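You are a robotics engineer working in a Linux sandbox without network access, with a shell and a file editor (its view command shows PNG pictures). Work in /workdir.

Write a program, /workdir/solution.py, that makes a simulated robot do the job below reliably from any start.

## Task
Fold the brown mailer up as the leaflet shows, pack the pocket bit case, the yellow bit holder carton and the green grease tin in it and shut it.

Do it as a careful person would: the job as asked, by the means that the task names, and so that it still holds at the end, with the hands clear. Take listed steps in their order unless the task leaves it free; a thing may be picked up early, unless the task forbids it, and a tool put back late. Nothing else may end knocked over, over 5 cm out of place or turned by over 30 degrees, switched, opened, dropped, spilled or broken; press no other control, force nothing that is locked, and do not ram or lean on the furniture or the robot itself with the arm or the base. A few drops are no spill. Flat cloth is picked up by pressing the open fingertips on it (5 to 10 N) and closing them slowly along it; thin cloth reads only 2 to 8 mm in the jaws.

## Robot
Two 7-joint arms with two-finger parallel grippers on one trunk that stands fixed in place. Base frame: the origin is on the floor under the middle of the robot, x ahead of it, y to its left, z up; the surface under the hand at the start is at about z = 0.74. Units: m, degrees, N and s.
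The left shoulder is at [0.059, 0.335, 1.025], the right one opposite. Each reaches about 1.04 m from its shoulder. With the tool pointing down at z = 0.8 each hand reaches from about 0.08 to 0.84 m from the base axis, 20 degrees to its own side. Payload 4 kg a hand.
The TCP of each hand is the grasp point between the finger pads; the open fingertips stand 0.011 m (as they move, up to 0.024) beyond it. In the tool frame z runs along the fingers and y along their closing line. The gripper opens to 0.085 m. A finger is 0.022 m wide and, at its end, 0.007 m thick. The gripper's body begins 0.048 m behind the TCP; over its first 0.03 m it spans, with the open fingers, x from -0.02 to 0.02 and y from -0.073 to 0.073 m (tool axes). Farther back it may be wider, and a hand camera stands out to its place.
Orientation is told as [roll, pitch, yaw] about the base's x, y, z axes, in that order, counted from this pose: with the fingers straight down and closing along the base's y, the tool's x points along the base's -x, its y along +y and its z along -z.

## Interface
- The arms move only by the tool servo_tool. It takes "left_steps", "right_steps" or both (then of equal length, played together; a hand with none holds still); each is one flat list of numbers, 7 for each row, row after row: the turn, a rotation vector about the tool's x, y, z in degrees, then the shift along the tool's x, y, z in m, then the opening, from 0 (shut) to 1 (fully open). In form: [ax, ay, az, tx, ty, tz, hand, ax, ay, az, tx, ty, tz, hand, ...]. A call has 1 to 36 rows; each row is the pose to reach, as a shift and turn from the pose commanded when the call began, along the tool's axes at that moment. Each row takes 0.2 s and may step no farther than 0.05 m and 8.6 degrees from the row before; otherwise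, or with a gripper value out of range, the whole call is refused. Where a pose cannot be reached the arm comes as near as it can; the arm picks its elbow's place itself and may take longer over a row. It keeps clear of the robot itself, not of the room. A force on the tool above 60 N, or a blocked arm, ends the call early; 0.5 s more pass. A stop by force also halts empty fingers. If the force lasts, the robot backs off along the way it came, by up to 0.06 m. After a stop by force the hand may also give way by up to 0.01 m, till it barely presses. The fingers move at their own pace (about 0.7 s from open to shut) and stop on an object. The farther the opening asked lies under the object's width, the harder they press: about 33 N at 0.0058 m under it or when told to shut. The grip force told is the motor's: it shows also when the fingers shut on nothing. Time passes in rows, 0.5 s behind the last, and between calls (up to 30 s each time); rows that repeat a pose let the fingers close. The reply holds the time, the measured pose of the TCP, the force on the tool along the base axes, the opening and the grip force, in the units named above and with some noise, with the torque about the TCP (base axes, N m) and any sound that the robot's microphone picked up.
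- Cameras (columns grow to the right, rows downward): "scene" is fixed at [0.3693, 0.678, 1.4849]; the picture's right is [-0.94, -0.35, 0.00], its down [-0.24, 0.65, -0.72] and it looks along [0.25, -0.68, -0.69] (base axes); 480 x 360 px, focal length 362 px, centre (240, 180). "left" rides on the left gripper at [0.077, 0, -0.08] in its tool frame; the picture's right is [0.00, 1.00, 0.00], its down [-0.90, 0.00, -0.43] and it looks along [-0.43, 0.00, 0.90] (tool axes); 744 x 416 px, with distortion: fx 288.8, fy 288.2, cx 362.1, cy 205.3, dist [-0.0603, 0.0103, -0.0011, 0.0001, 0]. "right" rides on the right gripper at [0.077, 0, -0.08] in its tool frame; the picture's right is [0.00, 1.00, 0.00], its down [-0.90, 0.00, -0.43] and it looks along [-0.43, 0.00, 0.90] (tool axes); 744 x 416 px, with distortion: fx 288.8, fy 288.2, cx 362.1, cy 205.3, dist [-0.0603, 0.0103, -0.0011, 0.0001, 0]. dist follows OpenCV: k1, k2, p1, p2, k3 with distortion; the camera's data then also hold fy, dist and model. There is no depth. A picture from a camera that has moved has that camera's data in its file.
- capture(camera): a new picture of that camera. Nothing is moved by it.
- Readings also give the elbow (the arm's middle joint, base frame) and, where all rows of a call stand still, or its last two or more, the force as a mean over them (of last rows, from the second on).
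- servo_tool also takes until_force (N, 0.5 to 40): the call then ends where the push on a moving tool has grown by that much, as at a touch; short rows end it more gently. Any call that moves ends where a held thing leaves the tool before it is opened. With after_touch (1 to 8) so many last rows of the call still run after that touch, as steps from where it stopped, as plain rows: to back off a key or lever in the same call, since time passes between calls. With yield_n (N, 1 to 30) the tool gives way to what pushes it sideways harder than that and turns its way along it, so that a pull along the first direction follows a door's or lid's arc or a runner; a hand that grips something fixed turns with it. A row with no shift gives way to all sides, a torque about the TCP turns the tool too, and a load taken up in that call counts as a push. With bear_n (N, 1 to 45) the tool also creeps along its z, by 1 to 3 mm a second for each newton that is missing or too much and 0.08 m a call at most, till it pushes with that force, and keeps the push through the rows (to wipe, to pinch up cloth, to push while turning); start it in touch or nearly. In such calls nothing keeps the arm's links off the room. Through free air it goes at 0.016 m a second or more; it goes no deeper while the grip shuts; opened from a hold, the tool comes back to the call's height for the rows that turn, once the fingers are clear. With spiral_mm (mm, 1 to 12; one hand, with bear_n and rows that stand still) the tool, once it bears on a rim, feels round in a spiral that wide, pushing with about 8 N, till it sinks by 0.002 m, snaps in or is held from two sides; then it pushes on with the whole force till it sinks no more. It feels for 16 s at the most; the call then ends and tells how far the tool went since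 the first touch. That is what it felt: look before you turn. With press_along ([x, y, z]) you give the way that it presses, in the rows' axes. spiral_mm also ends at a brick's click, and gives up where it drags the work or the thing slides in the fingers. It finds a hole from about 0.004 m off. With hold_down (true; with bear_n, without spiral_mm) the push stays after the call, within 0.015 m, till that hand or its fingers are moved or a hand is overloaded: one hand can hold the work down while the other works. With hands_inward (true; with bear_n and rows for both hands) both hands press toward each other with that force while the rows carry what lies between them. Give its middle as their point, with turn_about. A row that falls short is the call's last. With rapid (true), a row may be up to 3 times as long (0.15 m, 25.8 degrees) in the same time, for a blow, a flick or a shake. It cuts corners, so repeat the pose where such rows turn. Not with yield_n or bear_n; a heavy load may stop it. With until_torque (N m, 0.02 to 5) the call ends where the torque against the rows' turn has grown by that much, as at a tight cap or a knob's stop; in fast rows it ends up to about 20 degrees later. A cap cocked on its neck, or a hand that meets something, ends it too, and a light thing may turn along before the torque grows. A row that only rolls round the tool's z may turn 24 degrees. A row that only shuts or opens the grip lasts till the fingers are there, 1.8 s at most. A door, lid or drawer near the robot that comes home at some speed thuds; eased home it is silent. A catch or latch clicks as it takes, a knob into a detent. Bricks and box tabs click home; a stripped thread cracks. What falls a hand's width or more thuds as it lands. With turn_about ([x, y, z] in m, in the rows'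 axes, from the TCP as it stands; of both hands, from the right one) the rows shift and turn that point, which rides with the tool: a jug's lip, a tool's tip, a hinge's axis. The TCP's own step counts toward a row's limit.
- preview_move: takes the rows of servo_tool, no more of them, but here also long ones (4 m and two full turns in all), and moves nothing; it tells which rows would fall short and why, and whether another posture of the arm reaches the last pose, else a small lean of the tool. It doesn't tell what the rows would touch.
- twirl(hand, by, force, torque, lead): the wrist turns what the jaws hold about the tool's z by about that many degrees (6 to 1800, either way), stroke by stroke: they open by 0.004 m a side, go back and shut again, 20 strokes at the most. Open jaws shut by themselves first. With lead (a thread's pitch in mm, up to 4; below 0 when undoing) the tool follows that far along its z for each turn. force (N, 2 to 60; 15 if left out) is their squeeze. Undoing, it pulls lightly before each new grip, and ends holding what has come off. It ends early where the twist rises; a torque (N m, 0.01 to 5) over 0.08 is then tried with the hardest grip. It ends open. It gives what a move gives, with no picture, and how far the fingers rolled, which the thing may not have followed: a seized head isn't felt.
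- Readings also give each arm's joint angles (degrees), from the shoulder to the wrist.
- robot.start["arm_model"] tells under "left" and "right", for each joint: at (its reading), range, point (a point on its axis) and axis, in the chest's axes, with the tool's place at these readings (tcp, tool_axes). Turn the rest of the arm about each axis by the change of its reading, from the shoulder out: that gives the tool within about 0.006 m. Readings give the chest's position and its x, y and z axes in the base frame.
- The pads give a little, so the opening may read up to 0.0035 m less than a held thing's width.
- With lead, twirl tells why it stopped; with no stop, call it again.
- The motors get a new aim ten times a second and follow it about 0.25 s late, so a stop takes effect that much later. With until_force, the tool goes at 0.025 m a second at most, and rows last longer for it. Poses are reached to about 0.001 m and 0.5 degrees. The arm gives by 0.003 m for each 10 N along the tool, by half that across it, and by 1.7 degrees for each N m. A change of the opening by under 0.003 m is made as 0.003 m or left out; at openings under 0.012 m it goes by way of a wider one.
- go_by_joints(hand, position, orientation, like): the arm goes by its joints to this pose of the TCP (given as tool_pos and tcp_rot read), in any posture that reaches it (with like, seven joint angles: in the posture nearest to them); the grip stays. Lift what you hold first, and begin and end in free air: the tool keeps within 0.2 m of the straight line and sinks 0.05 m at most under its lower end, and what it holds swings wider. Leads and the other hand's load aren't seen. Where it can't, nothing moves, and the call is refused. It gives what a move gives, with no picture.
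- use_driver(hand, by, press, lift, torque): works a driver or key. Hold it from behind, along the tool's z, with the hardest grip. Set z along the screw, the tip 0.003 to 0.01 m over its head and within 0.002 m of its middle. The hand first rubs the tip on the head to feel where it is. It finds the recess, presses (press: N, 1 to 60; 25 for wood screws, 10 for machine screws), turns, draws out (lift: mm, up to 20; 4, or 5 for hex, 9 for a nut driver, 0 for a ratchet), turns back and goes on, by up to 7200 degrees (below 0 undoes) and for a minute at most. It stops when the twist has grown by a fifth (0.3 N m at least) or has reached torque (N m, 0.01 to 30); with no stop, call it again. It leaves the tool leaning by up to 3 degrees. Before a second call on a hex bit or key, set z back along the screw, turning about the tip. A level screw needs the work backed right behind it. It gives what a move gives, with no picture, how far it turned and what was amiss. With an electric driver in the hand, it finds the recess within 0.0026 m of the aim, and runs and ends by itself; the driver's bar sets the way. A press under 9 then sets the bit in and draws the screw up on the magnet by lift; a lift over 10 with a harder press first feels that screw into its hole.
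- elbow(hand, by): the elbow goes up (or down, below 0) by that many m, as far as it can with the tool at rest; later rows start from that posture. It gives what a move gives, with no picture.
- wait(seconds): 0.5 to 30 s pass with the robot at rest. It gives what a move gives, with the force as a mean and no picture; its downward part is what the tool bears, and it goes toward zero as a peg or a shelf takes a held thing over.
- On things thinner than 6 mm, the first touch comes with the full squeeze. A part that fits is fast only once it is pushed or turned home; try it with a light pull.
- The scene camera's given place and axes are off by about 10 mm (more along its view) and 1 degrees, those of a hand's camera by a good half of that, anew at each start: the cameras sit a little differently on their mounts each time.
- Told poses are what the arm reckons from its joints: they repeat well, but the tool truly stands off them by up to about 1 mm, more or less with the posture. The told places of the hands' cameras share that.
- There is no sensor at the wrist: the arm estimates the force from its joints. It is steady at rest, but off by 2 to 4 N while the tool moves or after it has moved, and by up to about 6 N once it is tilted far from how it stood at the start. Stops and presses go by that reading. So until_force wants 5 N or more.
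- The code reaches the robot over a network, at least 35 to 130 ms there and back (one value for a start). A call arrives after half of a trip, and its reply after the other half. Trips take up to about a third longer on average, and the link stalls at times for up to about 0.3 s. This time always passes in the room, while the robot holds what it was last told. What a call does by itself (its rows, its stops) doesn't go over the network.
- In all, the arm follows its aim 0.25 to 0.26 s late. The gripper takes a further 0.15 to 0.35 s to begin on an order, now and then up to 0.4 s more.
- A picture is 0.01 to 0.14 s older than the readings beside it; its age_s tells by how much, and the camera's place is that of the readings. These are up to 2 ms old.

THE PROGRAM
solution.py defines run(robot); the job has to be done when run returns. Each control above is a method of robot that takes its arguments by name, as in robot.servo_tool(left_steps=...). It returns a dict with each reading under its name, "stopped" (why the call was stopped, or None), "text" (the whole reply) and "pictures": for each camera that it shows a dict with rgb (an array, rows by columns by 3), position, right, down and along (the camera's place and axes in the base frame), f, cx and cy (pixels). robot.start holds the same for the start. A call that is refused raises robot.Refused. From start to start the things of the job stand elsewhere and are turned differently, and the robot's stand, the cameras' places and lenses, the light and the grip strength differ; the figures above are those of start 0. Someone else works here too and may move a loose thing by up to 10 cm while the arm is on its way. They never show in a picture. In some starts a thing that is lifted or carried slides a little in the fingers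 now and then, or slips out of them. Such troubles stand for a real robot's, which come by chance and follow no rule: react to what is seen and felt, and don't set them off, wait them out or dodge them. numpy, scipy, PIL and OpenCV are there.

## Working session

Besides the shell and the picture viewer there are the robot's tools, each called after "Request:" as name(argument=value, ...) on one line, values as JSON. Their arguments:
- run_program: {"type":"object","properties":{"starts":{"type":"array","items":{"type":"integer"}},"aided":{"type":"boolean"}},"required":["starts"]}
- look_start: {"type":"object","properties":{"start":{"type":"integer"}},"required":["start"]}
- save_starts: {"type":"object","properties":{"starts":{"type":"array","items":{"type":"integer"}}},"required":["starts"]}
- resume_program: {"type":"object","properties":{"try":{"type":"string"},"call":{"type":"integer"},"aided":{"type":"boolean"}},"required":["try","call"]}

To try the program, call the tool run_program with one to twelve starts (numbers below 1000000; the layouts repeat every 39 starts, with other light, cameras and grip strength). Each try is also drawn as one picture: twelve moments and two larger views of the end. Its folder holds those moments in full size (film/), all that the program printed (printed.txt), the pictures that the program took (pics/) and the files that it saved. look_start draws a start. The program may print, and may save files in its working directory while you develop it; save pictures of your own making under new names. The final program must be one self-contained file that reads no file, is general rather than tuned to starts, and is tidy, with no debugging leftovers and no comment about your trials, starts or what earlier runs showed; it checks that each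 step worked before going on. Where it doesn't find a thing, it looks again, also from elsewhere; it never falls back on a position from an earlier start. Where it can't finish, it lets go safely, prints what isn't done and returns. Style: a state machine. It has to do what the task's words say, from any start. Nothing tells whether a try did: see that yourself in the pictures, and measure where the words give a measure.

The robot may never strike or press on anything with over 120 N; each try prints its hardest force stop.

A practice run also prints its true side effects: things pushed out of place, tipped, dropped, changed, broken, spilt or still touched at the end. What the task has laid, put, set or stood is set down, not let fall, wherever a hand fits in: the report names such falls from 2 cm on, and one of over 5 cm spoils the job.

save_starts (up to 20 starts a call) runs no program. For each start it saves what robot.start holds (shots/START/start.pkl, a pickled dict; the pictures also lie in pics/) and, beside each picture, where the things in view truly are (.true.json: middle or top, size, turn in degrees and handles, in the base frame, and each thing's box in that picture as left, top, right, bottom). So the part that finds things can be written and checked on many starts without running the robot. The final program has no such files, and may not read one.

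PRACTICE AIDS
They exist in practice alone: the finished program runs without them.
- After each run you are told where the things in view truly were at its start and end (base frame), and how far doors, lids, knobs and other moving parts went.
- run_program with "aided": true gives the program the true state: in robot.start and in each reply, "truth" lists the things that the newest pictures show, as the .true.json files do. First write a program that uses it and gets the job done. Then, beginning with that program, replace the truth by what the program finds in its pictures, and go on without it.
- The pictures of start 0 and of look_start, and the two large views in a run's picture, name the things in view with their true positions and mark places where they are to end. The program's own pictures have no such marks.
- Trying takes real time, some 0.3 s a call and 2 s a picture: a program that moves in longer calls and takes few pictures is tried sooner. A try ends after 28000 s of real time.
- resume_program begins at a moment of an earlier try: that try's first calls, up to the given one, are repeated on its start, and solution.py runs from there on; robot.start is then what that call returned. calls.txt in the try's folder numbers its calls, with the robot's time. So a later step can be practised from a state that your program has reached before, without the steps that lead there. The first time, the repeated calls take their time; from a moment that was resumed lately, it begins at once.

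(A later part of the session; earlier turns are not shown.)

```bash
cd /workdir && cat dev/src/50*.py
```

```text
REACH = 728
GRIP_DEPTH = 9
BERTH_Y = -7
LOCKED = {"outer": 89.5, "top": 92.5, "inner": 87, "front ear": 89.4, "back ear": 89.4}


def require(condition, complaint):
    if not condition:
        raise Trouble(complaint)


class Load:
    """An item in a hand, and the poses by which it has come."""

    def __init__(self, side, item, hand, lean):
        self.side, self.item, self.hand, self.lean, self.trail = side, item, hand, lean, []

    def follow(self, hand):
        """Moves the item's believed pose along with the hand."""
        (p0, r0), (p1, r1), values = self.hand, hand, self.item.values
        values[:3] = p1 + r1 @ r0.T @ (values[:3] + (0, 0, TABLE) - p0) - (0, 0, TABLE)
        values[3:] = (Rotation.from_matrix(r1 @ r0.T) * Rotation.from_euler("ZYX", values[3:], degrees=True)).as_euler("ZYX", degrees=True)
        self.hand = hand


class Job:
    """The state machine. Each state does one step, checks it and names the next state."""

    def __init__(self, robot):
        self.robot, self.arms = robot, Arms(robot)
        self.box, self.items = mailer(), items()
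        self.slack = {hinge: 2.0 for hinge in self.box.keys[6:]}
        self.unsure, self.holds, self.locked, self.packed = {}, {}, [], []
        self.cameras = self.table = self.edge = self.needed = self.load = None

    # Looking

    def look(self, side):
        return View(self.robot.capture(camera=NAME[side])["pictures"][NAME[side]], self.cameras[side])

    def see(self, side):
        """Measures the mailer from where the hand stands, and first of all the hinges that have been worked on."""
        view, box = self.look(side), self.box
        for hinge, angle in self.unsure.items():
            box[hinge] = angle
        start = box.values.copy()
        for span, turn in ((14, 4), (126, 35), (126, 180)):
            box.values = start.copy()
            search(box, view, span, turn)
            for hinge in self.unsure:
                scan(box, view, hinge, range(-40, 131, 4))
            if refine(box, [view], {"x": 10, "y": 10, "yaw": 5, **self.slack, **dict.fromkeys(self.unsure, 10)}) > FOUND:
                self.unsure = {}
                return box.frame
        box.values = start
        raise Trouble("the mailer is not where it was, or not in the shape it should have")

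    def inspect(self, side):
        self.arms.go(side, lookout(self.box.frame, side))
        return self.see(side)

    def overviews(self):
        """Pictures of the table from ever new places."""
        for x, y, yaw in ((520, 330, 10), (640, 200, 90), (480, 120, 10), (640, 400, 170), (400, 330, 90)):
            for side in (RIGHT, LEFT):
                self.arms.go(side, parked(side), upright(vec(x, -side * y, TABLE + 250), -side * yaw, 40))
                yield self.look(side)
                self.arms.go(side, upright(vec(450, -side * 380, TABLE + 230), -side * 80, 40), parked(side))

    def find(self, body, views):
        """Finds a body in the first of these pictures that shows it, or else looks about for it."""
        require(any(spot(body, view) > FOUND for view in itertools.chain(views, self.overviews())), f"the {body.name} is not to be seen")

    # Holding

    def hold(self, side, part):
        """Has this hand, and no other, hold the mailer down by its front wall, its lid or its side wall."""
        arms = self.arms
        if self.holds.get(side) != part:
            if part == "lid":
                self.hold(-side, "front")
            else:
                self.release(-side)
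            self.release(side)
            box = self.inspect(side)
            if part == "lid":
                angle = min(self.box["back"], 85)
                arms.go(side, box.pose(side, (200, 20, 190), 70, out=45, turn=45), on_lid(box, side, angle, 70, 90), on_lid(box, side, angle, 70))
                arms.go(side, *[on_lid(box, side, angle, 0)] * 4)
                arms.arc(side, lambda angle: on_lid(box, side, angle, 0), angle, 91)
                self.box["back"] = 90
            else:
                grip = on_front if part == "front" else on_side
                arms.go(side, grip(box, side, 40, 90), grip(box, side, 40))
                arms.go(side, *[grip(box, side, 0)] * 4)
                self.box["front"] = 89.3
            self.holds[side] = part
            arms.press(side, 8 if part == "lid" else 10)
            require(1 < arms.gap(side) < 13, f"the fingers have missed the mailer's {part}")
        self.release(-side)

    def release(self, side):
        if self.holds.pop(side, None):
            self.arms.grip(side, 40)
            self.arms.withdraw(side, -110 * self.arms.aim[side][1][:, 2])
            self.arms.go(side, lookout(self.box.frame, side))

    def drag(self, x, near, far):
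        """Slides the mailer with both hands till it is square to the table's edge, at most near before or far beyond x."""
        arms = self.arms
        for _ in range(12):
            box, askew = self.box.frame, wrap(-90 - self.box["yaw"])
            if -near < box.x - x < far and abs(box.y) < 12 and abs(askew) < 3:
                return
            turn = np.clip(askew, -60, 60)
            by_flaps = abs(askew) < 40 and box.x - 185 * abs(sin(askew)) > self.edge + 10
            ahead, apart, slant = (15, 185, -turn) if by_flaps else (40, 100, -turn / 2)
            middle = box.point(0, ahead, 0)
            way = (vec(x + ahead, 0, TABLE) - middle) * (turn == askew)
            back = np.interp(middle[0], [500, 700], [0, -22])

            def pressing(side, part, z):
                point = middle + part * way + rot("z", slant + part * turn) @ (0, -side * apart, 0)
                return Frame(*point[:2], -90).pose(side, (0, 0, z), 0, out=10, back=back, turn=10)

            arms.play({side: [pressing(side, 0, z) for z in (160, 30)] for side in NAME})
            arms.play({side: [pressing(side, 0, 8)] for side in NAME}, step=12)
            arms.play({side: [arms.aim[side]] * 3 for side in NAME}, bear_n=13)
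            beyond = 1.05 + 1 / (np.linalg.norm(way) + abs(turn))
            arms.play({side: [arms.shifted(side, pressing(side, part, 0)[0] - pressing(side, 0, 0)[0])
                              for part in np.linspace(0, beyond, 2 + int(abs(turn) / 12))[1:]] for side in NAME}, step=12, bear_n=13)
            arms.play({side: [arms.shifted(side, vec(0, 0, 110))] for side in NAME}, step=25)
            self.box["yaw"] += turn
            self.box.values[:2] = (middle + way - rot("z", self.box["yaw"]) @ (0, ahead, 0))[:2]
            for side in NAME:
                arms.sync(side)
            arms.play({side: [lookout(self.box.frame, side)] for side in NAME})
            self.see(RIGHT)
        raise Trouble("the mailer does not slide into place")

    def slide(self, x):
        """Slides the mailer along with the right hand, which presses on its floor, and lets it go."""
        self.arms.bear(RIGHT, [self.arms.shifted(RIGHT, vec(x - self.box["x"], 0, 0))], 15)
        self.box["x"] += 0.92 * (x - self.box["x"])
        self.arms.withdraw(RIGHT, (0, 0, 90))

    def workplace(self):
        return max(505, self.edge + 90)

    # Carrying

    def grasp(self, item):
        """The hand, its frame and its outward lean for taking an item across its width.

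        Far out the hand leans, and comes askew so that the closing fingers turn the item."""
        side = LEFT if item["y"] > 0 else RIGHT
        shoulder = vec(59, -side * 335, 1025)
        toward = shoulder - item.frame.origin
        inward = np.degrees(np.arctan2(side * toward[1], side * toward[0]))
        for lean in range(0, 55, 6):
            middle, askew = (inward + 270) % 360 - 270 if lean else -90, 90 if item.round else max(lean - 24, 0)
            off = (item["yaw"] - middle + 90) % 180 - 90
            frame = Frame(item["x"], item["y"], middle + off - np.clip(off, -askew, askew))
            position, axes, _ = frame.pose(side, (0, 0, 70), OPEN, out=lean, back=-4, turn=90)
            if np.linalg.norm(position - 309.5 * axes[:, 2] - shoulder) < REACH:
                return side, frame, lean
        raise Trouble(f"the {item.name} lies out of reach")

    def pick(self, item):
        """Comes down on an item once two pictures show it at rest, and lifts it a little."""
        arms, side, still = self.arms, None, 0

        def over(height, gap):
            return frame.pose(side, (0, 0, item.height - GRIP_DEPTH + 6 * sin(lean) + height), gap, out=lean, back=-4, turn=90)

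        for _ in range(10):
            last, (side, frame, lean) = side, self.grasp(item)
            if still == 2 and side == last:
                break
            if side != last:
                still = 0
                arms.go(-side, parked(-side))
                arms.go(side, upright(vec(min(frame.x, 650), -side * max(abs(frame.y), 250), TABLE + 170), -side * 120, OPEN))
            pose, aimed = over(25 if still else 70, OPEN), item.frame.origin
            arms.go(side, pose)
            self.find(item, [self.look(side)])
            still = still + 1 if np.linalg.norm(item.frame.origin - aimed) < 6 and np.allclose(arms.aim[side][0], pose[0]) else 0
        else:
            raise Trouble(f"the {item.name} does not lie still")
        wide = OPEN if lean > 24 else item.width + 16
        arms.go(side, over(20, wide), step=15)
        arms.go(side, over(0, wide), until_force=15)
        arms.go(side, *[over(0, item.width + 3)] * 2, *[over(0, item.width - item.squeeze)] * 4)
        require(arms.gripping(side), f"the fingers have missed the {item.name}")
        item["yaw"] = frame.yaw
        self.load = Load(side, item, arms.measured(side), lean)
        self.carry(over(25, item.width - item.squeeze), step=12)

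    def carry(self, *poses, step=30.0):
        """Moves the carried item and measures how it then sits in the fingers."""
        side, item = self.load.side, self.load.item
        self.load.trail += [self.arms.aim[side], *poses[:-1]]
        self.arms.go(side, *poses, step=step, carrying=True)
        self.load.follow(self.arms.measured(side))
        seen = self.measure(item, side, {"x": 4, "y": 4, "z": 0.3, "yaw": 1, "pitch": 2})
        require(seen and self.arms.gripping(side), f"the {item.name} has slipped out of the fingers")

    def measure(self, item, side, spreads):
        """Fits an item near its believed place; tells whether its colour shows there."""
        view = self.look(side)
        refine(item, [view], spreads, reaches=(16, 10, 6, 4, 3, 2))
        return view.shows(item)

    def unload(self, gap, *retreat):
        side = self.load.side
        self.arms.go(side, *[self.arms.shifted(side, 0, gap)] * 4)
        self.load = None
        self.arms.go(side, *[self.arms.shifted(side, vec(*shift)) for shift in retreat], step=15)

    def set_aside(self):
        """Sets the carried item down on bare table, out of the way of the folding and in reach of an upright hand."""
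        arms, table, side, item = self.arms, self.table, self.load.side, self.load.item
        taken = self.needed | table.covered([other.parts()[0] for other in self.items if other is not item])
        free = table.bare | (table.distance(table.covered(item.parts())) < 12)
        span = np.linalg.norm(table.cells[..., :2] - (59, -side * 335), axis=-1)
        merit = np.minimum(table.distance(taken | (1 - free)), item.size + 30) - 0.03 * np.linalg.norm(table.cells - item.frame.origin, axis=-1)
        merit[(span > 685) | (span < 290 + 310 * sin(self.load.lean)) | (-side * table.cells[..., 1] < 200)] = -np.inf
        self.carry(arms.shifted(side, table.cells.reshape(-1, 3)[merit.argmax()] - item.frame.origin))
        arms.go(side, arms.shifted(side, vec(0, 0, 1.5 - item["z"])), step=6)
        item.lay()
        self.unload(item.width + 14, (0, 0, 70))
        arms.go(side, upright(arms.aim[side][0] + (-40, 0, 70), -side * 120, 40), parked(side))

    def nudge(self, side, start, goal):
        """Presses shut fingertips on an item in or beside the box and slides it along; both places are in the box's frame."""
        arms, box = self.arms, self.box.frame
        x = np.clip(start[0], -66, 66) if abs(start[0]) < 95 else side * max(abs(start[0]), 122)
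        arms.go(side, *[box.pose(side, (side * x, y, z), 0, back=np.interp(y, [-15, 26], [0, -24]), turn=90)
                        for y, z in ((-40, 170), (start[1], 110), (start[1], 64))], step=25)
        arms.bear(side, [arms.aim[side]] * 22, 9)
        arms.bear(side, [arms.shifted(side, box.axes @ np.r_[goal - start, 0] * part) for part in np.linspace(0, 1, 15)], 9)
        arms.withdraw(side, -110 * arms.aim[side][1][:, 2])

    # Recovering

    def let_go(self):
        """Puts a carried item back and takes both hands into free air, the holding hand last."""
        arms = self.arms
        if self.load:
            if arms.gripping(self.load.side):
                with suppress(Trouble):
                    arms.go(self.load.side, *reversed(self.load.trail), step=12)
            self.load.follow(arms.measured(self.load.side))
            self.load.item.lay()
        for side in sorted(NAME, key=self.holds.__contains__):
            with suppress(Trouble):
                arms.grip(side, min(arms.gap(side) + 14, OPEN))
                arms.withdraw(side, -70 * arms.aim[side][1][:, 2])
            with suppress(Trouble):
                arms.withdraw(side, (0, 0, max(TABLE + 270 - arms.aim[side][0][2], 0)))
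            with suppress(Trouble, self.robot.Refused):
                arms.jump(side, parked(side))
        self.load, self.holds = None, {}

    def run(self, state):
        """Runs the states. After a failure the hands let go and the step is tried anew, three times at the most."""
        failures, instead = {}, {self.lock_side_wall: self.crease_side_wall, self.pack: self.seek_item}
        while state:
            try:
                failures[state], state = 0, state()
            except (Trouble, self.robot.Refused) as trouble:
                print(f"{state.__name__}: {trouble}")
                self.let_go()
                failures[state] = failures.get(state, 0) + 1
                if failures[state] > 3:
                    print(f"Not done: {state.__name__.replace('_', ' ')} and the steps after it.")
                    return
                state = instead.get(state, state)
        print("The mailer is folded, packed and shut.")

    # States

    def survey(self):
        """Finds the things and the table's edge, and learns how each hand camera sits from pictures of the blank."""
        arms, box = self.arms, self.box
        self.cameras, self.table = {side: Camera() for side in NAME}, Table()
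        views = {side: [self.look(side)] for side in NAME}
        for side in NAME:
            arms.jump(side, parked(side))
        self.find(box, views[LEFT] + views[RIGHT])
        x, y, _ = box.frame.point(0, 50, 0)
        middle = Frame(np.clip(x, 450, 590), np.clip(y, -90, 90), -90)
        for side in NAME:
< truncated lines 294-350 >
..., 140))
        self.slide(self.edge + 88)
        self.inspect(RIGHT)
        require(self.box["back"] > 30, "the back wall has not come up")
        return self.crease_back_wall

    def crease_back_wall(self):
        """Folds the back wall far over, so that it springs back to nearly upright."""
        arms, box = self.arms, self.box.frame
        start, self.unsure = self.box["back"] - 16, {"back": 76}
        flap = [box.pose(RIGHT, (180, 5, z), 80, out=35, turn=90, spot=(-11, 0)) for z in (70, 7)]
        arms.play({RIGHT: flap, LEFT: [under_lid(box, start, 140), under_lid(box, start)]})
        arms.press(RIGHT, 40)
        arms.arc(LEFT, lambda angle: under_lid(box, angle), start, 146)
        arms.wait(9)
        arms.arc(LEFT, lambda angle: under_lid(box, angle), 146, 62)
        arms.go(LEFT, under_lid(box, 62, 170), under_lid(box, 62, 220), lookout(box, LEFT))
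        arms.withdraw(RIGHT, (0, 0, 80))
        self.inspect(RIGHT)
        require(self.box["back"] > 64, "the back wall does not stay up")
        return self.fold_front_wall

    def fold_front_wall(self):
        """Folds the front wall, which overhangs the table's edge, far over."""
        arms = self.arms
        if not 68 < self.box["x"] - self.edge < 91 or abs(self.box["yaw"] + 90) > 5:
            self.drag(self.edge + 82, 12, 8)
        box = self.box.frame
        start, self.unsure = max(self.box["front"] - 15, 0), {"front": 93, ("front ear", RIGHT): -35, ("front ear", LEFT): -35}
        floor = [box.pose(RIGHT, (x, y, z), OPEN, back=-10, spot=(11, 0)) for x, y, z in ((160, -10, 110), (45, 16, 90), (45, 16, 7))]
        arms.play({RIGHT: floor, LEFT: [lookout(box, LEFT), box.pose(LEFT, (140, -120, 100), 0, back=-10)]})
        arms.press(RIGHT, 40)
        position, axes, _ = under_front(box, start)
        arms.go(LEFT, *[(position + box.axes @ shift, axes, 0) for shift in ((0, -20, 70), (0, -20, 0), (0, -10, 0))])
        arms.arc(LEFT, lambda angle: under_front(box, angle), start, 167)
        arms.wait(9)
        arms.arc(LEFT, lambda angle: under_front(box, angle), 167, 75)
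        arms.go(LEFT, arms.shifted(LEFT, vec(0, 0, 70)), lookout(box, LEFT))
        self.slide(self.workplace())
        self.box["back"] -= 3
        self.inspect(RIGHT)
        require(self.box["front"] > 85, "the front wall does not stay up")
        return self.fold_ears

    def fold_ears(self):
        """Pushes the four ears far in, while the other hand holds the front wall upright."""
        arms = self.arms
        for side, (ear, end) in itertools.product(NAME, (("back ear", 1), ("front ear", -1))):
            if self.box[ear, side] <= 45:
                self.hold(-side, "front")
                box = self.inspect(side)
                start, self.unsure = min(self.box[ear, side] - 12, -22), {(ear, side): 80}
                way = [(190, 20, 90), (180, 80, 40)] if end > 0 else [(190, -20, 90), (180, -115, 40), (112, -115, 19)]
                arms.go(side, *[box.pose(side, point, 0, out=45) for point in way])
                arms.arc(side, lambda angle: behind_ear(box, side, end, angle), start, 150, by=10)
                arms.wait(4 if end > 0 else 2)
                arms.arc(side, lambda angle: behind_ear(box, side, end, angle), 150, 55, by=12)
                arms.go(side, arms.shifted(side, box.axes @ (side * 50, 0, 50)))
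                self.inspect(side)
                require(self.box[ear, side] > 45, f"the {NAME[side]} {ear} does not stay in")
        return self.lift_flaps

    def lift_flaps(self):
        """Rubs the end of each side flap off the table with a finger pad, so that a fingertip fits under it.

        The pad ends nearly upright, which bends the inner wall instead of lifting the whole flap."""
        arms = self.arms
        for side in (RIGHT, LEFT):
            if self.box["inner", side] < 14:
                self.hold(-side, "front")
                box, self.unsure = self.inspect(side), {("inner", side): 24}

                def pad(x, z, out=12):
                    return box.pose(side, (x, -24, z), OPEN, out=out, spot=(0, OPEN / 2))

                arms.go(side, pad(227, 50), pad(227, 8))
                arms.go(side, pad(226, -0.5), pad(214, -0.5), pad(212, 10), pad(207, 20, 16), pad(199, 30, 24), step=3.5)
                arms.go(side, pad(188, 38, 18), pad(178 - max(self.box["inner", side], 0), 45, 16), step=6)
                arms.go(side, pad(215, 45, 30), pad(235, 80, 30))
                self.inspect(side)
                require(self.box["inner", side] >= 14, f"the {NAME[side]} side flap has not come off the table")
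        return self.crease_side_wall

    def crease_side_wall(self):
        """Stands a side flap up against the ears and bends it in right above the outer wall, to crease the wall's narrow top."""
        arms, side = self.arms, LEFT if self.locked else RIGHT
        self.hold(-side, "side" if self.locked else "lid")
        box, self.unsure = self.inspect(side), {("outer", side): 48, ("top", side): 50, ("inner", side): 28}

        def follow(step, *points):
            arms.go(side, *[beside_wall(box, side, *point) for point in points], step=step)

        if self.box["outer", side] < 25:
            follow(45, (290, 90, 30), (240, 30), (235, 8), (207, 8))
            follow(12, (200, 20, 58), (186, 40, 64), (168, 63, 64), (142, 86, 60), (110, 100, 55), (72, 99, 50), (120, 100, 55), (160, 82, 60))
        follow(20, (185, 65, 60), (160, 40, 60))
        follow(10, (135, 50, 60), (120, 62, 60), (104, 69, 55), (98, 71, 50))
        follow(3, (92, 71, 42), (86, 67, 28), (81, 60, 8), (77, 51, -8), (77, 42, -20), (77, 42, -20))
        follow(12, (77, 52, -8), (82, 66, 10), (105, 76, 35), (135, 70, 45), (175, 70))
        self.inspect(side)
        require(self.box["outer", side] > 30 and self.box["top", side] + self.box["inner", side] > 50, f"the {NAME[side]} side flap does not stay bent")
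        return self.lock_side_wall

    def lock_side_wall(self):
        """Rolls the inner wall over the ears, pinches it to the outer wall and pushes its tab down into the slot."""
        arms, side = self.arms, LEFT if self.locked else RIGHT
        self.hold(-side, "side" if self.locked else "lid")
        box, clicks = self.inspect(side), arms.clicks
        self.unsure = {(part, side): LOCKED[part] for part in ("outer", "top", "inner")}

        def follow(step, *points):
            arms.go(side, *[beside_wall(box, side, *point) for point in points], step=step)

        def astride(z, gap):
            return box.pose(side, (94.9, -14, z), gap)

        follow(45, (200, 70, 55, 52), (175, 26, 62, 52))
        follow(6, (146, 22, 62, 52), (130, 32, 60, 46), (114, 41, 56, 44), (96, 44, 48, 48), (95, 42, 38, 62))
        follow(5, (95, 40, 23, 53), (95, 30, 10, 43), (96, 17, 0, 30))
        follow(2, (98, 16, 0, 23), (99.5, 19, 0, 17), (100.5, 24, 0, 12))
        arms.go(side, *[astride(25, 0)] * 6)
        for height in range(27, 39, 2):
            if arms.gap(side) > 10.5:
                arms.go(side, astride(height, 0), step=0.7)
        require(arms.gap(side) < 12, f"the {NAME[side]} inner wall does not come home")
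        arms.bear(side, [arms.aim[side]] * 8, 40)
        arms.grip(side, 24)
        arms.withdraw(side, (0, 0, 70))
        arms.go(side, astride(75, 24), *[astride(75, 0)] * 4, astride(64, 0))
        arms.press(side, 22)
        if arms.clicks == clicks:
            arms.press(side, 42)
        arms.withdraw(side, (0, 0, 40))
        arms.go(side, box.pose(side, (130, -45, 120), 0, out=15))
        if arms.clicks > clicks:
            fixed = {**{(part, side): angle for part, angle in LOCKED.items()}, "front": 89.3, "back": 89.3}
            for hinge, angle in fixed.items():
                self.box[hinge], self.slack[hinge] = angle, 0.3
            self.unsure = {("outer", side): LOCKED["outer"]}
        self.inspect(side)
        require(self.box["outer", side] > 84, f"the {NAME[side]} side wall has not locked")
        self.locked.append(side)
        return self.pack if len(self.locked) == 2 else self.crease_side_wall

    def pack(self):
        """Lays the next item in: the case and the tin side by side on the floor, the carton on both."""
        if len(self.packed) == len(self.items):
            return self.fold_tuck
        arms, item = self.arms, self.items[len(self.packed)]
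        for side in NAME:
            self.release(side)
        self.pick(item)
        if self.load.lean:
            self.set_aside()
            return self.pack
        side = self.load.side
        box = self.inspect(-side)

        def over(x, y, z):
            return box.pose(side, (side * x, y, z + item.height - GRIP_DEPTH), item.width - item.squeeze, back=-4, turn=90)

        x, y, _ = box.local(item.frame.origin)
        self.carry(over(side * max(245, side * x), y, 30), over(side * 245, -20, 30), over(side * 200, -20, 76))
        x, level = item.berth
        self.carry(over(x, -17, 76))
        aside, slid, z = 6 * np.sign(x), box.local(item.frame.origin)[0] - x, max(level + 1.7, 17)
        x -= slid * (abs(slid) > 4)
        arms.go(side, over(x + aside, BERTH_Y, 66), over(x + aside, BERTH_Y, 42), step=8, carrying=True)
        arms.go(side, over(x + aside, BERTH_Y, z), over(x, BERTH_Y, z), step=4, carrying=True)
        self.unload(item.width + 4, (0, 0, 50), box.axes @ (0, -25, 75))
        item.values[:] = *box.point(item.berth[0], BERTH_Y, 0)[:2], level, box.yaw, 0, 0
        require(self.measure(item, side, {"x": 5, "y": 5, "z": 1, "yaw": 5}), f"the {item.name} does not lie in the box")
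        self.packed.append(item)
        arms.go(side, box.pose(side, (190, -50, 130), 40, out=10, turn=80))
        self.inspect(side)
        return self.pack

    def seek_item(self):
        """Looks where an item has come down; slides it to its berth if that is in the box, and away if close beside the box."""
        if len(self.packed) == len(self.items):
            return self.fold_tuck
        item = self.items[len(self.packed)]
        side, berth = LEFT if item["y"] > 0 else RIGHT, vec(item.berth[0], BERTH_Y)
        for tolerance in (5, 5, 6, 8, 12, 18):
            box = self.inspect(side)
            self.arms.go(side, box.pose(side, (130, -30, 190), OPEN, turn=20), box.pose(side, (60, 10, 170), OPEN, turn=5))
            item.lay(item.berth[1])
            points = self.look(side).patches(item)
            self.arms.go(side, box.pose(side, (60, -40, 190), 40, turn=30))
            place = next((place for place in (box.local(point)[:2] for point in points) if (np.abs(place) < (190, 130)).all()), None)
            if place is None:
                self.arms.go(side, lookout(box, side), parked(side))
                item.lay()
                return self.pack
            item.values[:2] = box.point(*place, 0)[:2]
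            if (np.abs(place - berth) < (tolerance, 2 * tolerance)).all():
                self.packed.append(item)
                self.inspect(side)
                return self.pack
            goal = berth if abs(place[0]) < 95 else vec(side * 225, -20)
            self.nudge(side, place, goal)
            item.values[:2] = box.point(*goal, 0)[:2]
        raise Trouble(f"the {item.name} does not slide into place")

    def fold_tuck(self):
        """Pinches the tuck flap and bends it forward over the box."""
        arms, side = self.arms, RIGHT
        self.hold(-side, "side")
        box = self.inspect(side)
        start, self.unsure = self.box["tuck"], {"tuck": 63}
        arms.go(side, box.pose(side, (220, 0, 200), 50, out=35, turn=160), box.pose(side, (200, 30, 210), 50, out=45, turn=270),
                on_tuck(box, side, start, 50, 110), on_tuck(box, side, start, 50))
        arms.go(side, *[on_tuck(box, side, start, 0)] * 4)
        arms.arc(side, lambda angle: on_tuck(box, side, angle, 0), start, 112)
        arms.wait(4)
        arms.arc(side, lambda angle: on_tuck(box, side, angle, 0), 112, 62, by=8)
        arms.grip(side, 30)
        arms.go(side, on_tuck(box, side, 62, 30, 110), box.pose(side, (220, 20, 200), 0, out=45, turn=200))
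        self.inspect(side)
        require(self.box["tuck"] > 45, "the tuck flap does not stay bent")
        return self.fold_wings

    def fold_wings(self):
        """Pinches each wing flat onto the lid, so that it springs back to square."""
        arms = self.arms
        for side in (RIGHT, LEFT):
            if self.box["wing", side] < 87:
                self.hold(-side, "side")
                box, self.unsure = self.inspect(side), {("wing", side): 94}
                arms.go(side, box.pose(side, (220, 60, 170), 0, out=55, turn=90), at_wing(box, side, 200, 30, 0), at_wing(box, side, 170, 30, 0))
                arms.arc(side, lambda angle: behind_wing(box, side, angle), -25, 145, by=8)
                arms.go(side, at_wing(box, side, 54, -12, 20), *[at_wing(box, side, 54, -1.4, 0)] * 5)
                arms.go(side, at_wing(box, side, 54, -12, 20), *[behind_wing(box, side, angle) for angle in (145, 145, 130, 115, 100, 85, 70)],
                        at_wing(box, side, 190, -35, 45))
                self.inspect(side)
                require(self.box["wing", side] >= 87, f"the {NAME[side]} wing does not stay bent")
        return self.shut_lid

    def shut_lid(self):
        """Brings the lid down with wings and tuck flap inside, while the left hand presses on its wall."""
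        arms = self.arms
        for side in NAME:
            self.release(side)
        box = self.inspect(LEFT)
        arms.go(LEFT, *[box.pose(LEFT, (66.3 + 0.6 * z, 0, z), 70, out=22, turn=turn) for z, turn in ((230, 90), (230, 180), (230, 270), (63, 270))])
        arms.press(LEFT, 25)
        box, angle, self.unsure = self.inspect(RIGHT), self.box["lid"], {"lid": 90}
        arms.go(RIGHT, box.pose(RIGHT, (190, 10, 230), 50, out=30, turn=90))
        if angle < 25:
            above = [box.pose(RIGHT, (40, 23, z), 50, turn=90, spot=(0, 25)) for z in (215, 185, 150)]
            arms.go(RIGHT, *above[:2])
            arms.go(RIGHT, above[2], astride_tuck(box, RIGHT, 2), step=6)
            arms.arc(RIGHT, lambda angle: astride_tuck(box, RIGHT, angle), 2, 68, by=2.3)
            angle = 69
        else:
            angle = min(angle, 80) - 15
            arms.go(RIGHT, box.pose(RIGHT, (40, -10, 200), 55, turn=90))
        arms.go(RIGHT, over_lid(box, RIGHT, angle, -15))
        arms.arc(RIGHT, lambda angle: over_lid(box, RIGHT, angle), angle + 1, 88, by=2)
        arms.press(RIGHT, 15)
        arms.withdraw(RIGHT, (0, 0, 70))
        arms.go(RIGHT, lookout(box, RIGHT))
        arms.withdraw(LEFT, (0, 0, 70))
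        arms.go(LEFT, box.pose(LEFT, (200, 0, 200), 40, out=25, turn=160), lookout(box, LEFT))
        arms.wait(3)
        self.box["tuck"] = self.box["wing", LEFT] = self.box["wing", RIGHT] = 90
        self.inspect(RIGHT)
        require(self.box["lid"] > 86, "the lid does not stay shut")
        return None
```

```bash
cd /workdir && sed -n 290,352p dev/src/50*.py; cat dev/src/40*.py; cat dev/devjob.py
```

```text
        self.find(box, views[LEFT] + views[RIGHT])
        x, y, _ = box.frame.point(0, 50, 0)
        middle = Frame(np.clip(x, 450, 590), np.clip(y, -90, 90), -90)
        for side in NAME:
            for pose in (parked(side), lookout(Frame(self.box["x"], middle.y, -90), side), middle.pose(side, (50, -50, 220), 40, turn=5),
                         middle.pose(side, (60, 0, 200), 40, out=20, turn=90), middle.pose(side, (80, 10, 170), 40, turn=175)):
                arms.go(side, pose)
                views[side].append(self.look(side))
            arms.go(side, middle.pose(side, (200, -30, 220), 40, turn=90), parked(side))
        self.calibrate(views[LEFT] + views[RIGHT])
        for view in views[LEFT] + views[RIGHT]:
            self.table.add(view)
        self.edge = self.table.front_edge()
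        for item in self.items:
            sightings = [item.values.copy() for view in views[LEFT] + views[RIGHT] if spot(item, view) > FOUND]
            if sightings:
                item.values = min(sightings, key=lambda one: sum(np.linalg.norm((one - other)[:2]) for other in sightings))
            else:
                self.find(item, [])
        return self.make_room

    def calibrate(self, views):
        """Fits the blank and both camera mounts to all these pictures at once."""
        mounts = [camera.mount for camera in self.cameras.values()]
        fit = refine(self.box, views, {"x": 20, "y": 20, "yaw": 5}, (20, 14, 9, 6, 4, 3, 2, 2), mounts)
        require(fit > 0.7, "the pictures of the blank do not agree")

    def make_room(self):
        """Moves items that lie in the way of the folding, or too far off for an upright hand."""
        box, table = self.box, self.table
        work = Frame(self.workplace(), 0, -90)
        swept = [vec(*[work.point(x, y, 0) for x in (-295, 295) for y in (-50, 15)])]
        turn = wrap(-90 - box["yaw"])
        stations = [(*box.frame.point(0, 40, 0)[:2], box["yaw"] + part * turn) for part in ((0, 0.6) if abs(turn) > 70 else (0,))]
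        stations += [(self.edge + 78, 0, box["yaw"] + turn), (work.x + 40, 0, box["yaw"] + turn)]
        for first, last in zip(stations, stations[1:]):
            for x, y, yaw in np.linspace(first, last, 20):
                swept += box.placed(np.r_[Frame(x, y, yaw).point(0, -40, 0)[:2], 0, yaw, box.values[4:]])[0]
        self.needed = table.covered(swept)
        for item in self.items:
            if table.distance(self.needed)[table.covered(item.parts()) > 0].min(initial=np.inf) <= 8 or self.grasp(item)[2]:
                self.pick(item)
                self.set_aside()
        return self.lift_back_wall

    def lift_back_wall(self):
        """Tips the blank over the table's edge to get a finger under the lid, and bends the back wall up."""
        arms = self.arms
        self.drag(self.edge + 38, 7, 6)
        box, self.unsure = self.box.frame, {"back": 46}
        arms.play({LEFT: [box.pose(LEFT, (160, 220, 100), 0, out=72, turn=90)], RIGHT: [box.pose(RIGHT, (0, -102, z), OPEN) for z in (40, 6)]})
        arms.go(RIGHT, box.pose(RIGHT, (0, -102, 3 - 0.42 * (91 + self.edge - box.x)), OPEN), step=5)
        arms.go(LEFT, under_lid(box, 19, 130), under_lid(box, 19))
        arms.go(RIGHT, box.pose(RIGHT, (0, -102, 0), OPEN), step=5)
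        floor = [box.pose(RIGHT, (-10, -15, z), OPEN, back=-15, spot=(11, 0)) for z in (50, 20, 4)]
        arms.go(RIGHT, box.pose(RIGHT, (0, -102, 50), OPEN), *floor[:2])
        arms.go(RIGHT, floor[2], step=5)
        arms.press(RIGHT, 30)
        arms.arc(LEFT, lambda angle: under_lid(box, angle), 20, 102)
        arms.arc(LEFT, lambda angle: under_lid(box, angle), 102, 32)
        arms.go(LEFT, under_lid(box, 32, 140))
        self.slide(self.edge + 88)
        self.inspect(RIGHT)
def upright(point, yaw, gap):
    return point + vec(0, 0, tip_depth(gap)), rot("z", yaw) @ DOWN, gap


def parked(side):
    return upright(vec(450, -side * 380, TABLE + 230), -side * 45, 40)


def lookout(box, side):
    """Beside the mailer, clear of it and of the other hand, with all of it in the picture."""
    return Frame(box.x, box.y, -90).pose(side, (215, -45, 185), 40, out=40, turn=50)


def under_lid(box, angle, x=58):
    """The left fingers under the tuck flap, with the back wall at this angle."""
    depth = 11 * abs(cos(angle)) + 13 * abs(sin(angle)) + 1.4
    at = x, 51.5 + 178 * cos(angle) + depth * sin(angle), 1.4 + 178 * sin(angle) - depth * cos(angle)
    return box.pose(LEFT, at, 0, out=72, turn=90, swing=np.interp(angle, [70, 140], [0, 25]))


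def under_front(box, angle):
    """The left fingers as a ramp under the edge of the front wall."""
    along, outside = vec(-cos(angle), sin(angle)), vec(-sin(angle), -cos(angle))
    overlap = np.interp(angle, [0, 35], [28, 12]) * (vec(-sin(30), cos(30)) if angle < 60 else along)
    return box.pose(LEFT, (65, *(vec(-51.5, 1.4) + 57.5 * along + 1.4 * outside - overlap)), 0, back=-30, spot=(-11, 0))


def behind_ear(box, side, end, angle):
    """Shut fingers on the outside of an ear; the end is 1 at the back wall and -1 at the front."""
    depth = 1.4 + 11 * abs(cos(angle)) + 4 * abs(sin(angle))
    x, inward = 95 + 36 * cos(angle) + depth * sin(angle), 36 * sin(angle) - depth * cos(angle)
    y = 53.6 - inward if end > 0 else inward - 51.5
    return box.pose(side, (x, y, 19), 0, out=45, swing=np.interp(angle, [90, 150], [0, -15]) * (end > 0))


def beside_wall(box, side, x, z, out=46, gap=0):
    """The outer fingertip at a side wall, with the closing line across it."""
    return box.pose(side, (x, -14, z), gap, out=out, spot=(0, gap / 2))


def on_front(box, side, gap, away=0):
    return box.pose(side, (35 + away / 2, -51.8, 21.4 + away), gap, out=35, back=-1, turn=90)


def on_lid(box, side, angle, gap, away=0):
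    radius = 105 + away / 2
    return box.pose(side, (76 + 0.87 * away, 51.5 + radius * cos(angle), 1.4 + radius * sin(angle)), gap, out=60, back=90 - angle, turn=90)


def on_side(box, side, gap, away=0):
    return box.pose(side, (94.9, -5 - away * sin(30), 30 + away * cos(30)), gap, back=-30)


def on_tuck(box, side, angle, gap, away=0):
    radius = 27 + 0.17 * away
    return box.pose(side, (52 + away, 53 - radius * sin(angle), 159.5 + radius * cos(angle)), gap, out=80, back=-angle, turn=270)


def at_wing(box, side, x, y, gap):
    """The front fingertip at this distance behind the upright lid, level with the wing's tip."""
    return box.pose(side, (x, 52.5 + y, 113), gap, out=80, turn=90, spot=(0, gap / 2))


def behind_wing(box, side, angle):
    depth = np.interp(angle, [0, 60, 110], [13, 7, 2])
    return at_wing(box, side, 87 + 35 * cos(angle) + depth * sin(angle), depth * cos(angle) - 35 * sin(angle),
                   np.interp(angle, [30, 80, 110, 145], [0, 45, 45, 34]))


def astride_tuck(box, side, angle, tuck=112):
    """One finger on the lid and one on the tuck flap, which keeps the flap bent in while the lid comes down."""
    back = np.interp(angle, [0, 20, 62, 90], [0, 0, -27, -15])
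    corner = vec(52.5 - 99.8 * sin(angle), 59.7 + 99.8 * cos(angle))
    tip = corner + 30 * vec(-sin(angle + tuck), cos(angle + tuck)) + 1.4 * vec(cos(angle + tuck), sin(angle + tuck))
    outside = vec(cos(angle), sin(angle))
    gap = (1.4 - (tip - corner) @ outside) / (vec(cos(back), -sin(back)) @ outside)
    return box.pose(side, (40, *tip), gap, back=back, turn=90, spot=(0, gap / 2))


def over_lid(box, side, angle, back=0):
    at = 40, 52.5 - 72 * sin(angle) + 1.4 * cos(angle), 59.7 + 72 * cos(angle) + 1.4 * sin(angle)
    return box.pose(side, at, 55, back=back, turn=90, spot=(0, -27.5))


import pickle, time, traceback, sys
SHORT = {'front wall': 'front', 'back wall': 'back', 'lid': 'lid', 'tuck flap': 'tuck'}
for _s, _n in NAME.items():
    SHORT.update({f'{_n} {a}': (b, _s) for a, b in (('front ear', 'front ear'), ('back ear', 'back ear'), ('outer wall', 'outer'), ('wall top', 'top'), ('inner wall', 'inner'), ('lid wing', 'wing'))})
def short(k): return k[0].upper() if isinstance(k, str) else NAME[k[1]][0] + ''.join(w[0] for w in k[0].split())
EDGES = [(589, 17, 450), (518, -30, 400), (545, 2, 400), (600, 86, 450), (613, 48, 400), (537, 25, 400), (540, 36, 400), (528, -25, 400), (487, 11, 400), (596, 27, 450), (559, 102, 450), (566, -179, 400), (591, 38, 450), (550, 40, 450), (552, -58, 450), (477, -59, 350), (507, -52, 400), (561, -5, 450), (565, -1, 400), (612, 33, 450), (522, 84, 400), (560, -155, 400), (541, -7, 400), (567, -32, 400), (568, 92, 450), (436, 14, 300), (500, 30, 400), (382, -81, 300), (601, 41, 450), (500, -129, 400), (564, -47, 400), (616, 98, 450), (519, 31, 400), (539, 1, 400), (572, -107, 400), (584, 40, 400), (531, 46, 400), (566, -29, 450), (582, 8, 450)]
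def things(reply):
    t = reply.get('truth', [])
    if isinstance(t, dict): t = t.get('things', t)
    return {x['name']: x for x in t}
class Tap:
    """Wraps the robot: counts calls, keeps truth, logs."""
    def __init__(s, robot):
        s.r, s.start, s.Refused, s.known, s.fresh, s.calls, s.n = robot, robot.start, robot.Refused, things(robot.start), {}, [], 0
    total = 0
    def __getattr__(s, name):
        def call(**k):
            rep = getattr(s.r, name)(**k); s.total += 1; s.fresh = things(rep); s.known.update(s.fresh)
            if name == 'capture': s.pic = rep['pictures'][k['camera']]
            else:
                s.n += 1; fr = sys._getframe(1); where = []
                while fr:
                    if isinstance(fr.f_locals.get('self'), Job): where.append(f'{fr.f_code.co_name}:{fr.f_lineno}')
                    fr = fr.f_back
                s.calls.append(dict(n=s.n, where=where[::-1], hands=[h for h in ('left', 'right') if h + '_steps' in k], known=dict(s.known), fresh=list(s.fresh), reply={a: b for a, b in rep.items() if a not in ('pictures', 'truth')}))
            return rep
        return call
class DevJob(Job):
    TRUTH = False
    def __init__(self, robot):
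        super().__init__(Tap(robot)); self.looks = []; self.out = open('log.txt', 'w')
    def say(self, *a): print(*a, file=self.out, flush=True)
    def look(self, side):
        snap = self.snapshot(); v = super().look(side); t = self.robot
        self.looks.append(dict(side=side, n=t.n, pic={k: x for k, x in t.pic.items() if k != 'rgb'}, png=cv2.imencode('.png', np.ascontiguousarray(t.pic['rgb'][:, :, ::-1]))[1], known=dict(t.known), fresh=list(t.fresh), by=sys._getframe(1).f_code.co_name,
                               state=self.state.__name__, box=self.box.values.copy(), items=[i.values.copy() for i in self.items], slack=dict(self.slack), mount=self.cameras[side].mount.copy(), green=self.cameras[side].green, snap=snap))
        return v
    def true_box(self):
        k, b = self.robot.known, mailer(); m = k['brown mailer']; b.values[:] = self.box.values
        b['x'], b['y'], b['yaw'] = 1000 * m['centre'][0], 1000 * m['centre'][1], (m['yaw'] + 270) % 360 - 270
        for n, key in SHORT.items():
            if 'brown mailer ' + n in k: b[key] = k['brown mailer ' + n]['now']
        return b
    def see(self, side):
        ok = True; expected = dict(self.unsure)
        try: super().see(side)
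        except Trouble:
            ok = False
            if not self.TRUTH: raise
            self.unsure = {}
        finally:
            self.looks[-1].update(expected=dict(expected), seen=self.box.values.copy())
            if self.robot.known:
                t = self.true_box(); e = self.box.values - t.values
                self.say(f"#{len(self.looks) - 1} n{self.robot.n} {self.state.__name__} {NAME[side][0]} {'' if ok else 'LOST'} at {t['x']:.0f} {t['y']:.0f} {t['yaw']:.0f} err {e[0]:.1f} {e[1]:.1f} {e[3]:.1f} |", *[f'{short(k)}{t[k]:.0f}{d:+.0f}' for k, d in zip(t.keys[6:], e[6:]) if k in dict(expected) or abs(d) > 4])
        if self.TRUTH: self.box.values[:] = t.values
        return self.box.frame
    def item_error(self, item, tag):
        m = self.robot.known.get(item.name)
        if not m: return
        c = item.values[:3] + (0, 0, TABLE + item.height / 2) - 1000 * vec(*m['centre'])
        self.say(f"#{len(self.looks) - 1} n{self.robot.n} {tag} {item.paint} at {(1000 * vec(*m['centre']) - (0, 0, TABLE)).round()} tilt {m['tilt']} err {c.round(1)} {0 if item.round else (item['yaw'] - m['yaw'] + 90) % 180 - 90:.1f} pitch {item['pitch']:.1f} {'' if item.name in self.robot.fresh else 'stale'}")
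    def find(self, body, views):
        super().find(body, views)
        if body is not self.box: self.item_error(body, 'find')
    def measure(self, item, side, spreads):
        r = super().measure(item, side, spreads); self.item_error(item, f'measure {r}')
        return r or self.TRUTH
    def nudge(self, side, start, goal):
        def where():
            i = self.items[len(self.packed)]; m = self.robot.known[i.name]; b = self.true_box().frame
            return f"{b.local(1000 * vec(*m['centre'])).round()} yaw {(m['yaw'] - b.yaw + 90) % 180 - 90:.0f} tilt {m['tilt']}"
        a = where() if self.robot.known else ''; super().nudge(side, start, goal)
        self.say(f'#{len(self.looks) - 1} n{self.robot.n} nudge', start.round(), '->', goal, 'true', a, '->', where() if self.robot.known else '')
    def grasp(self, item):
        if self.state.__name__ == 'make_room' and sys._getframe(1).f_code.co_name == 'make_room': self.item_error(item, 'survey')
        return super().grasp(item)
    def calibrate(self, views):
        super().calibrate(views); self.say('mounts', *[c.mount.round(1) for c in self.cameras.values()])
        if self.robot.known: self.say('calib err', (self.box.values - self.true_box().values)[[0, 1, 3]].round(1))
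    def snapshot(self):
        return dict(n=self.robot.n, total=self.robot.total, state=self.state.__name__, box=self.box.values.tolist(), items=[i.values.tolist() for i in self.items], edge=float(self.edge or 0), holds=dict(self.holds), locked=list(self.locked), packed=len(self.packed), unsure=dict(self.unsure), slack=dict(self.slack),
                    cams={s: (c.mount.tolist(), tuple(map(float, c.green or ()))) for s, c in (self.cameras or {}).items()}, aim={s: (a[0].tolist(), a[1].tolist(), float(a[2])) for s, a in self.arms.aim.items()})
    def restore(self, d):
        self.box.values[:] = d['box']; self.edge, self.holds, self.locked, self.slack = d['edge'], d['holds'], d['locked'], d['slack']; self.packed = self.items[:d['packed']]; self.unsure = d.get('unsure', {})
        for i, v in zip(self.items, d['items']): i.values[:] = v
        self.cameras, self.table = {s: Camera() for s in NAME}, Table(); c = self.table.cells
        self.table.bare[(c[..., 0] > d['edge'] + 10) & (c[..., 0] < 850) & (abs(c[..., 1]) < 480)] = 1; self.needed = np.uint8((abs(c[..., 1]) < 200) & (c[..., 0] < 800))
        for s, (m, g) in d['cams'].items(): self.cameras[s].mount[:] = m; self.cameras[s].green = g
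        self.arms.aim = {s: (vec(*a[0]), vec(*a[1]), a[2]) for s, a in d['aim'].items()}; self.robot.n = d['n']; self.robot.total = d['total']
        return getattr(self, d['state'])
RESUME, STOP, STRICT = None, None, False
class Halt(Exception): pass
def run(robot):
    import functools, inspect
    job = DevJob(robot); snaps = []; t0 = time.process_time()
    names = list(vars(Job)); names = names[names.index('survey'):]
    def wrap(f):
        @functools.wraps(f)
        def g():
            job.state = f
            snaps.append(job.snapshot()); job.say('==', f.__name__, 'n', job.robot.n, 't', job.arms.reply['t'], 'edge', job.edge)
            if f.__name__ == STOP: raise Halt
            try: return f()
            except (Trouble, robot.Refused) as e:
                w = [f'{x.name}:{x.lineno}' for x in traceback.extract_tb(e.__traceback__)[1:] if x.filename == g.__code__.co_filename]
                job.say('!! TROUBLE n', job.robot.n, str(e)[:300], w); print('n', job.robot.n, end=' ')
                if STRICT: print(str(e)[:200]); raise Halt
                raise
        return g
    for n in names:
        if inspect.isfunction(getattr(Job, n)) and len(inspect.signature(getattr(job, n)).parameters) == 0 and n != 'run': setattr(job, n, wrap(getattr(job, n)))
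    if RESUME: job.first = job.restore(RESUME)
    try: job.run(job.first if RESUME else job.survey)
    except Halt: print('HALT')
    except Exception as e: print('CRASH', job.state.__name__, 'n', job.robot.n, repr(e)[:300], [f'{f.name}:{f.lineno}' for f in traceback.extract_tb(e.__traceback__)[1:]])
    finally:
        pickle.dump(dict(looks=job.looks, calls=job.robot.calls, snaps=snaps), open('log.pkl', 'wb')); print('cpu', round(time.process_time() - t0))
```

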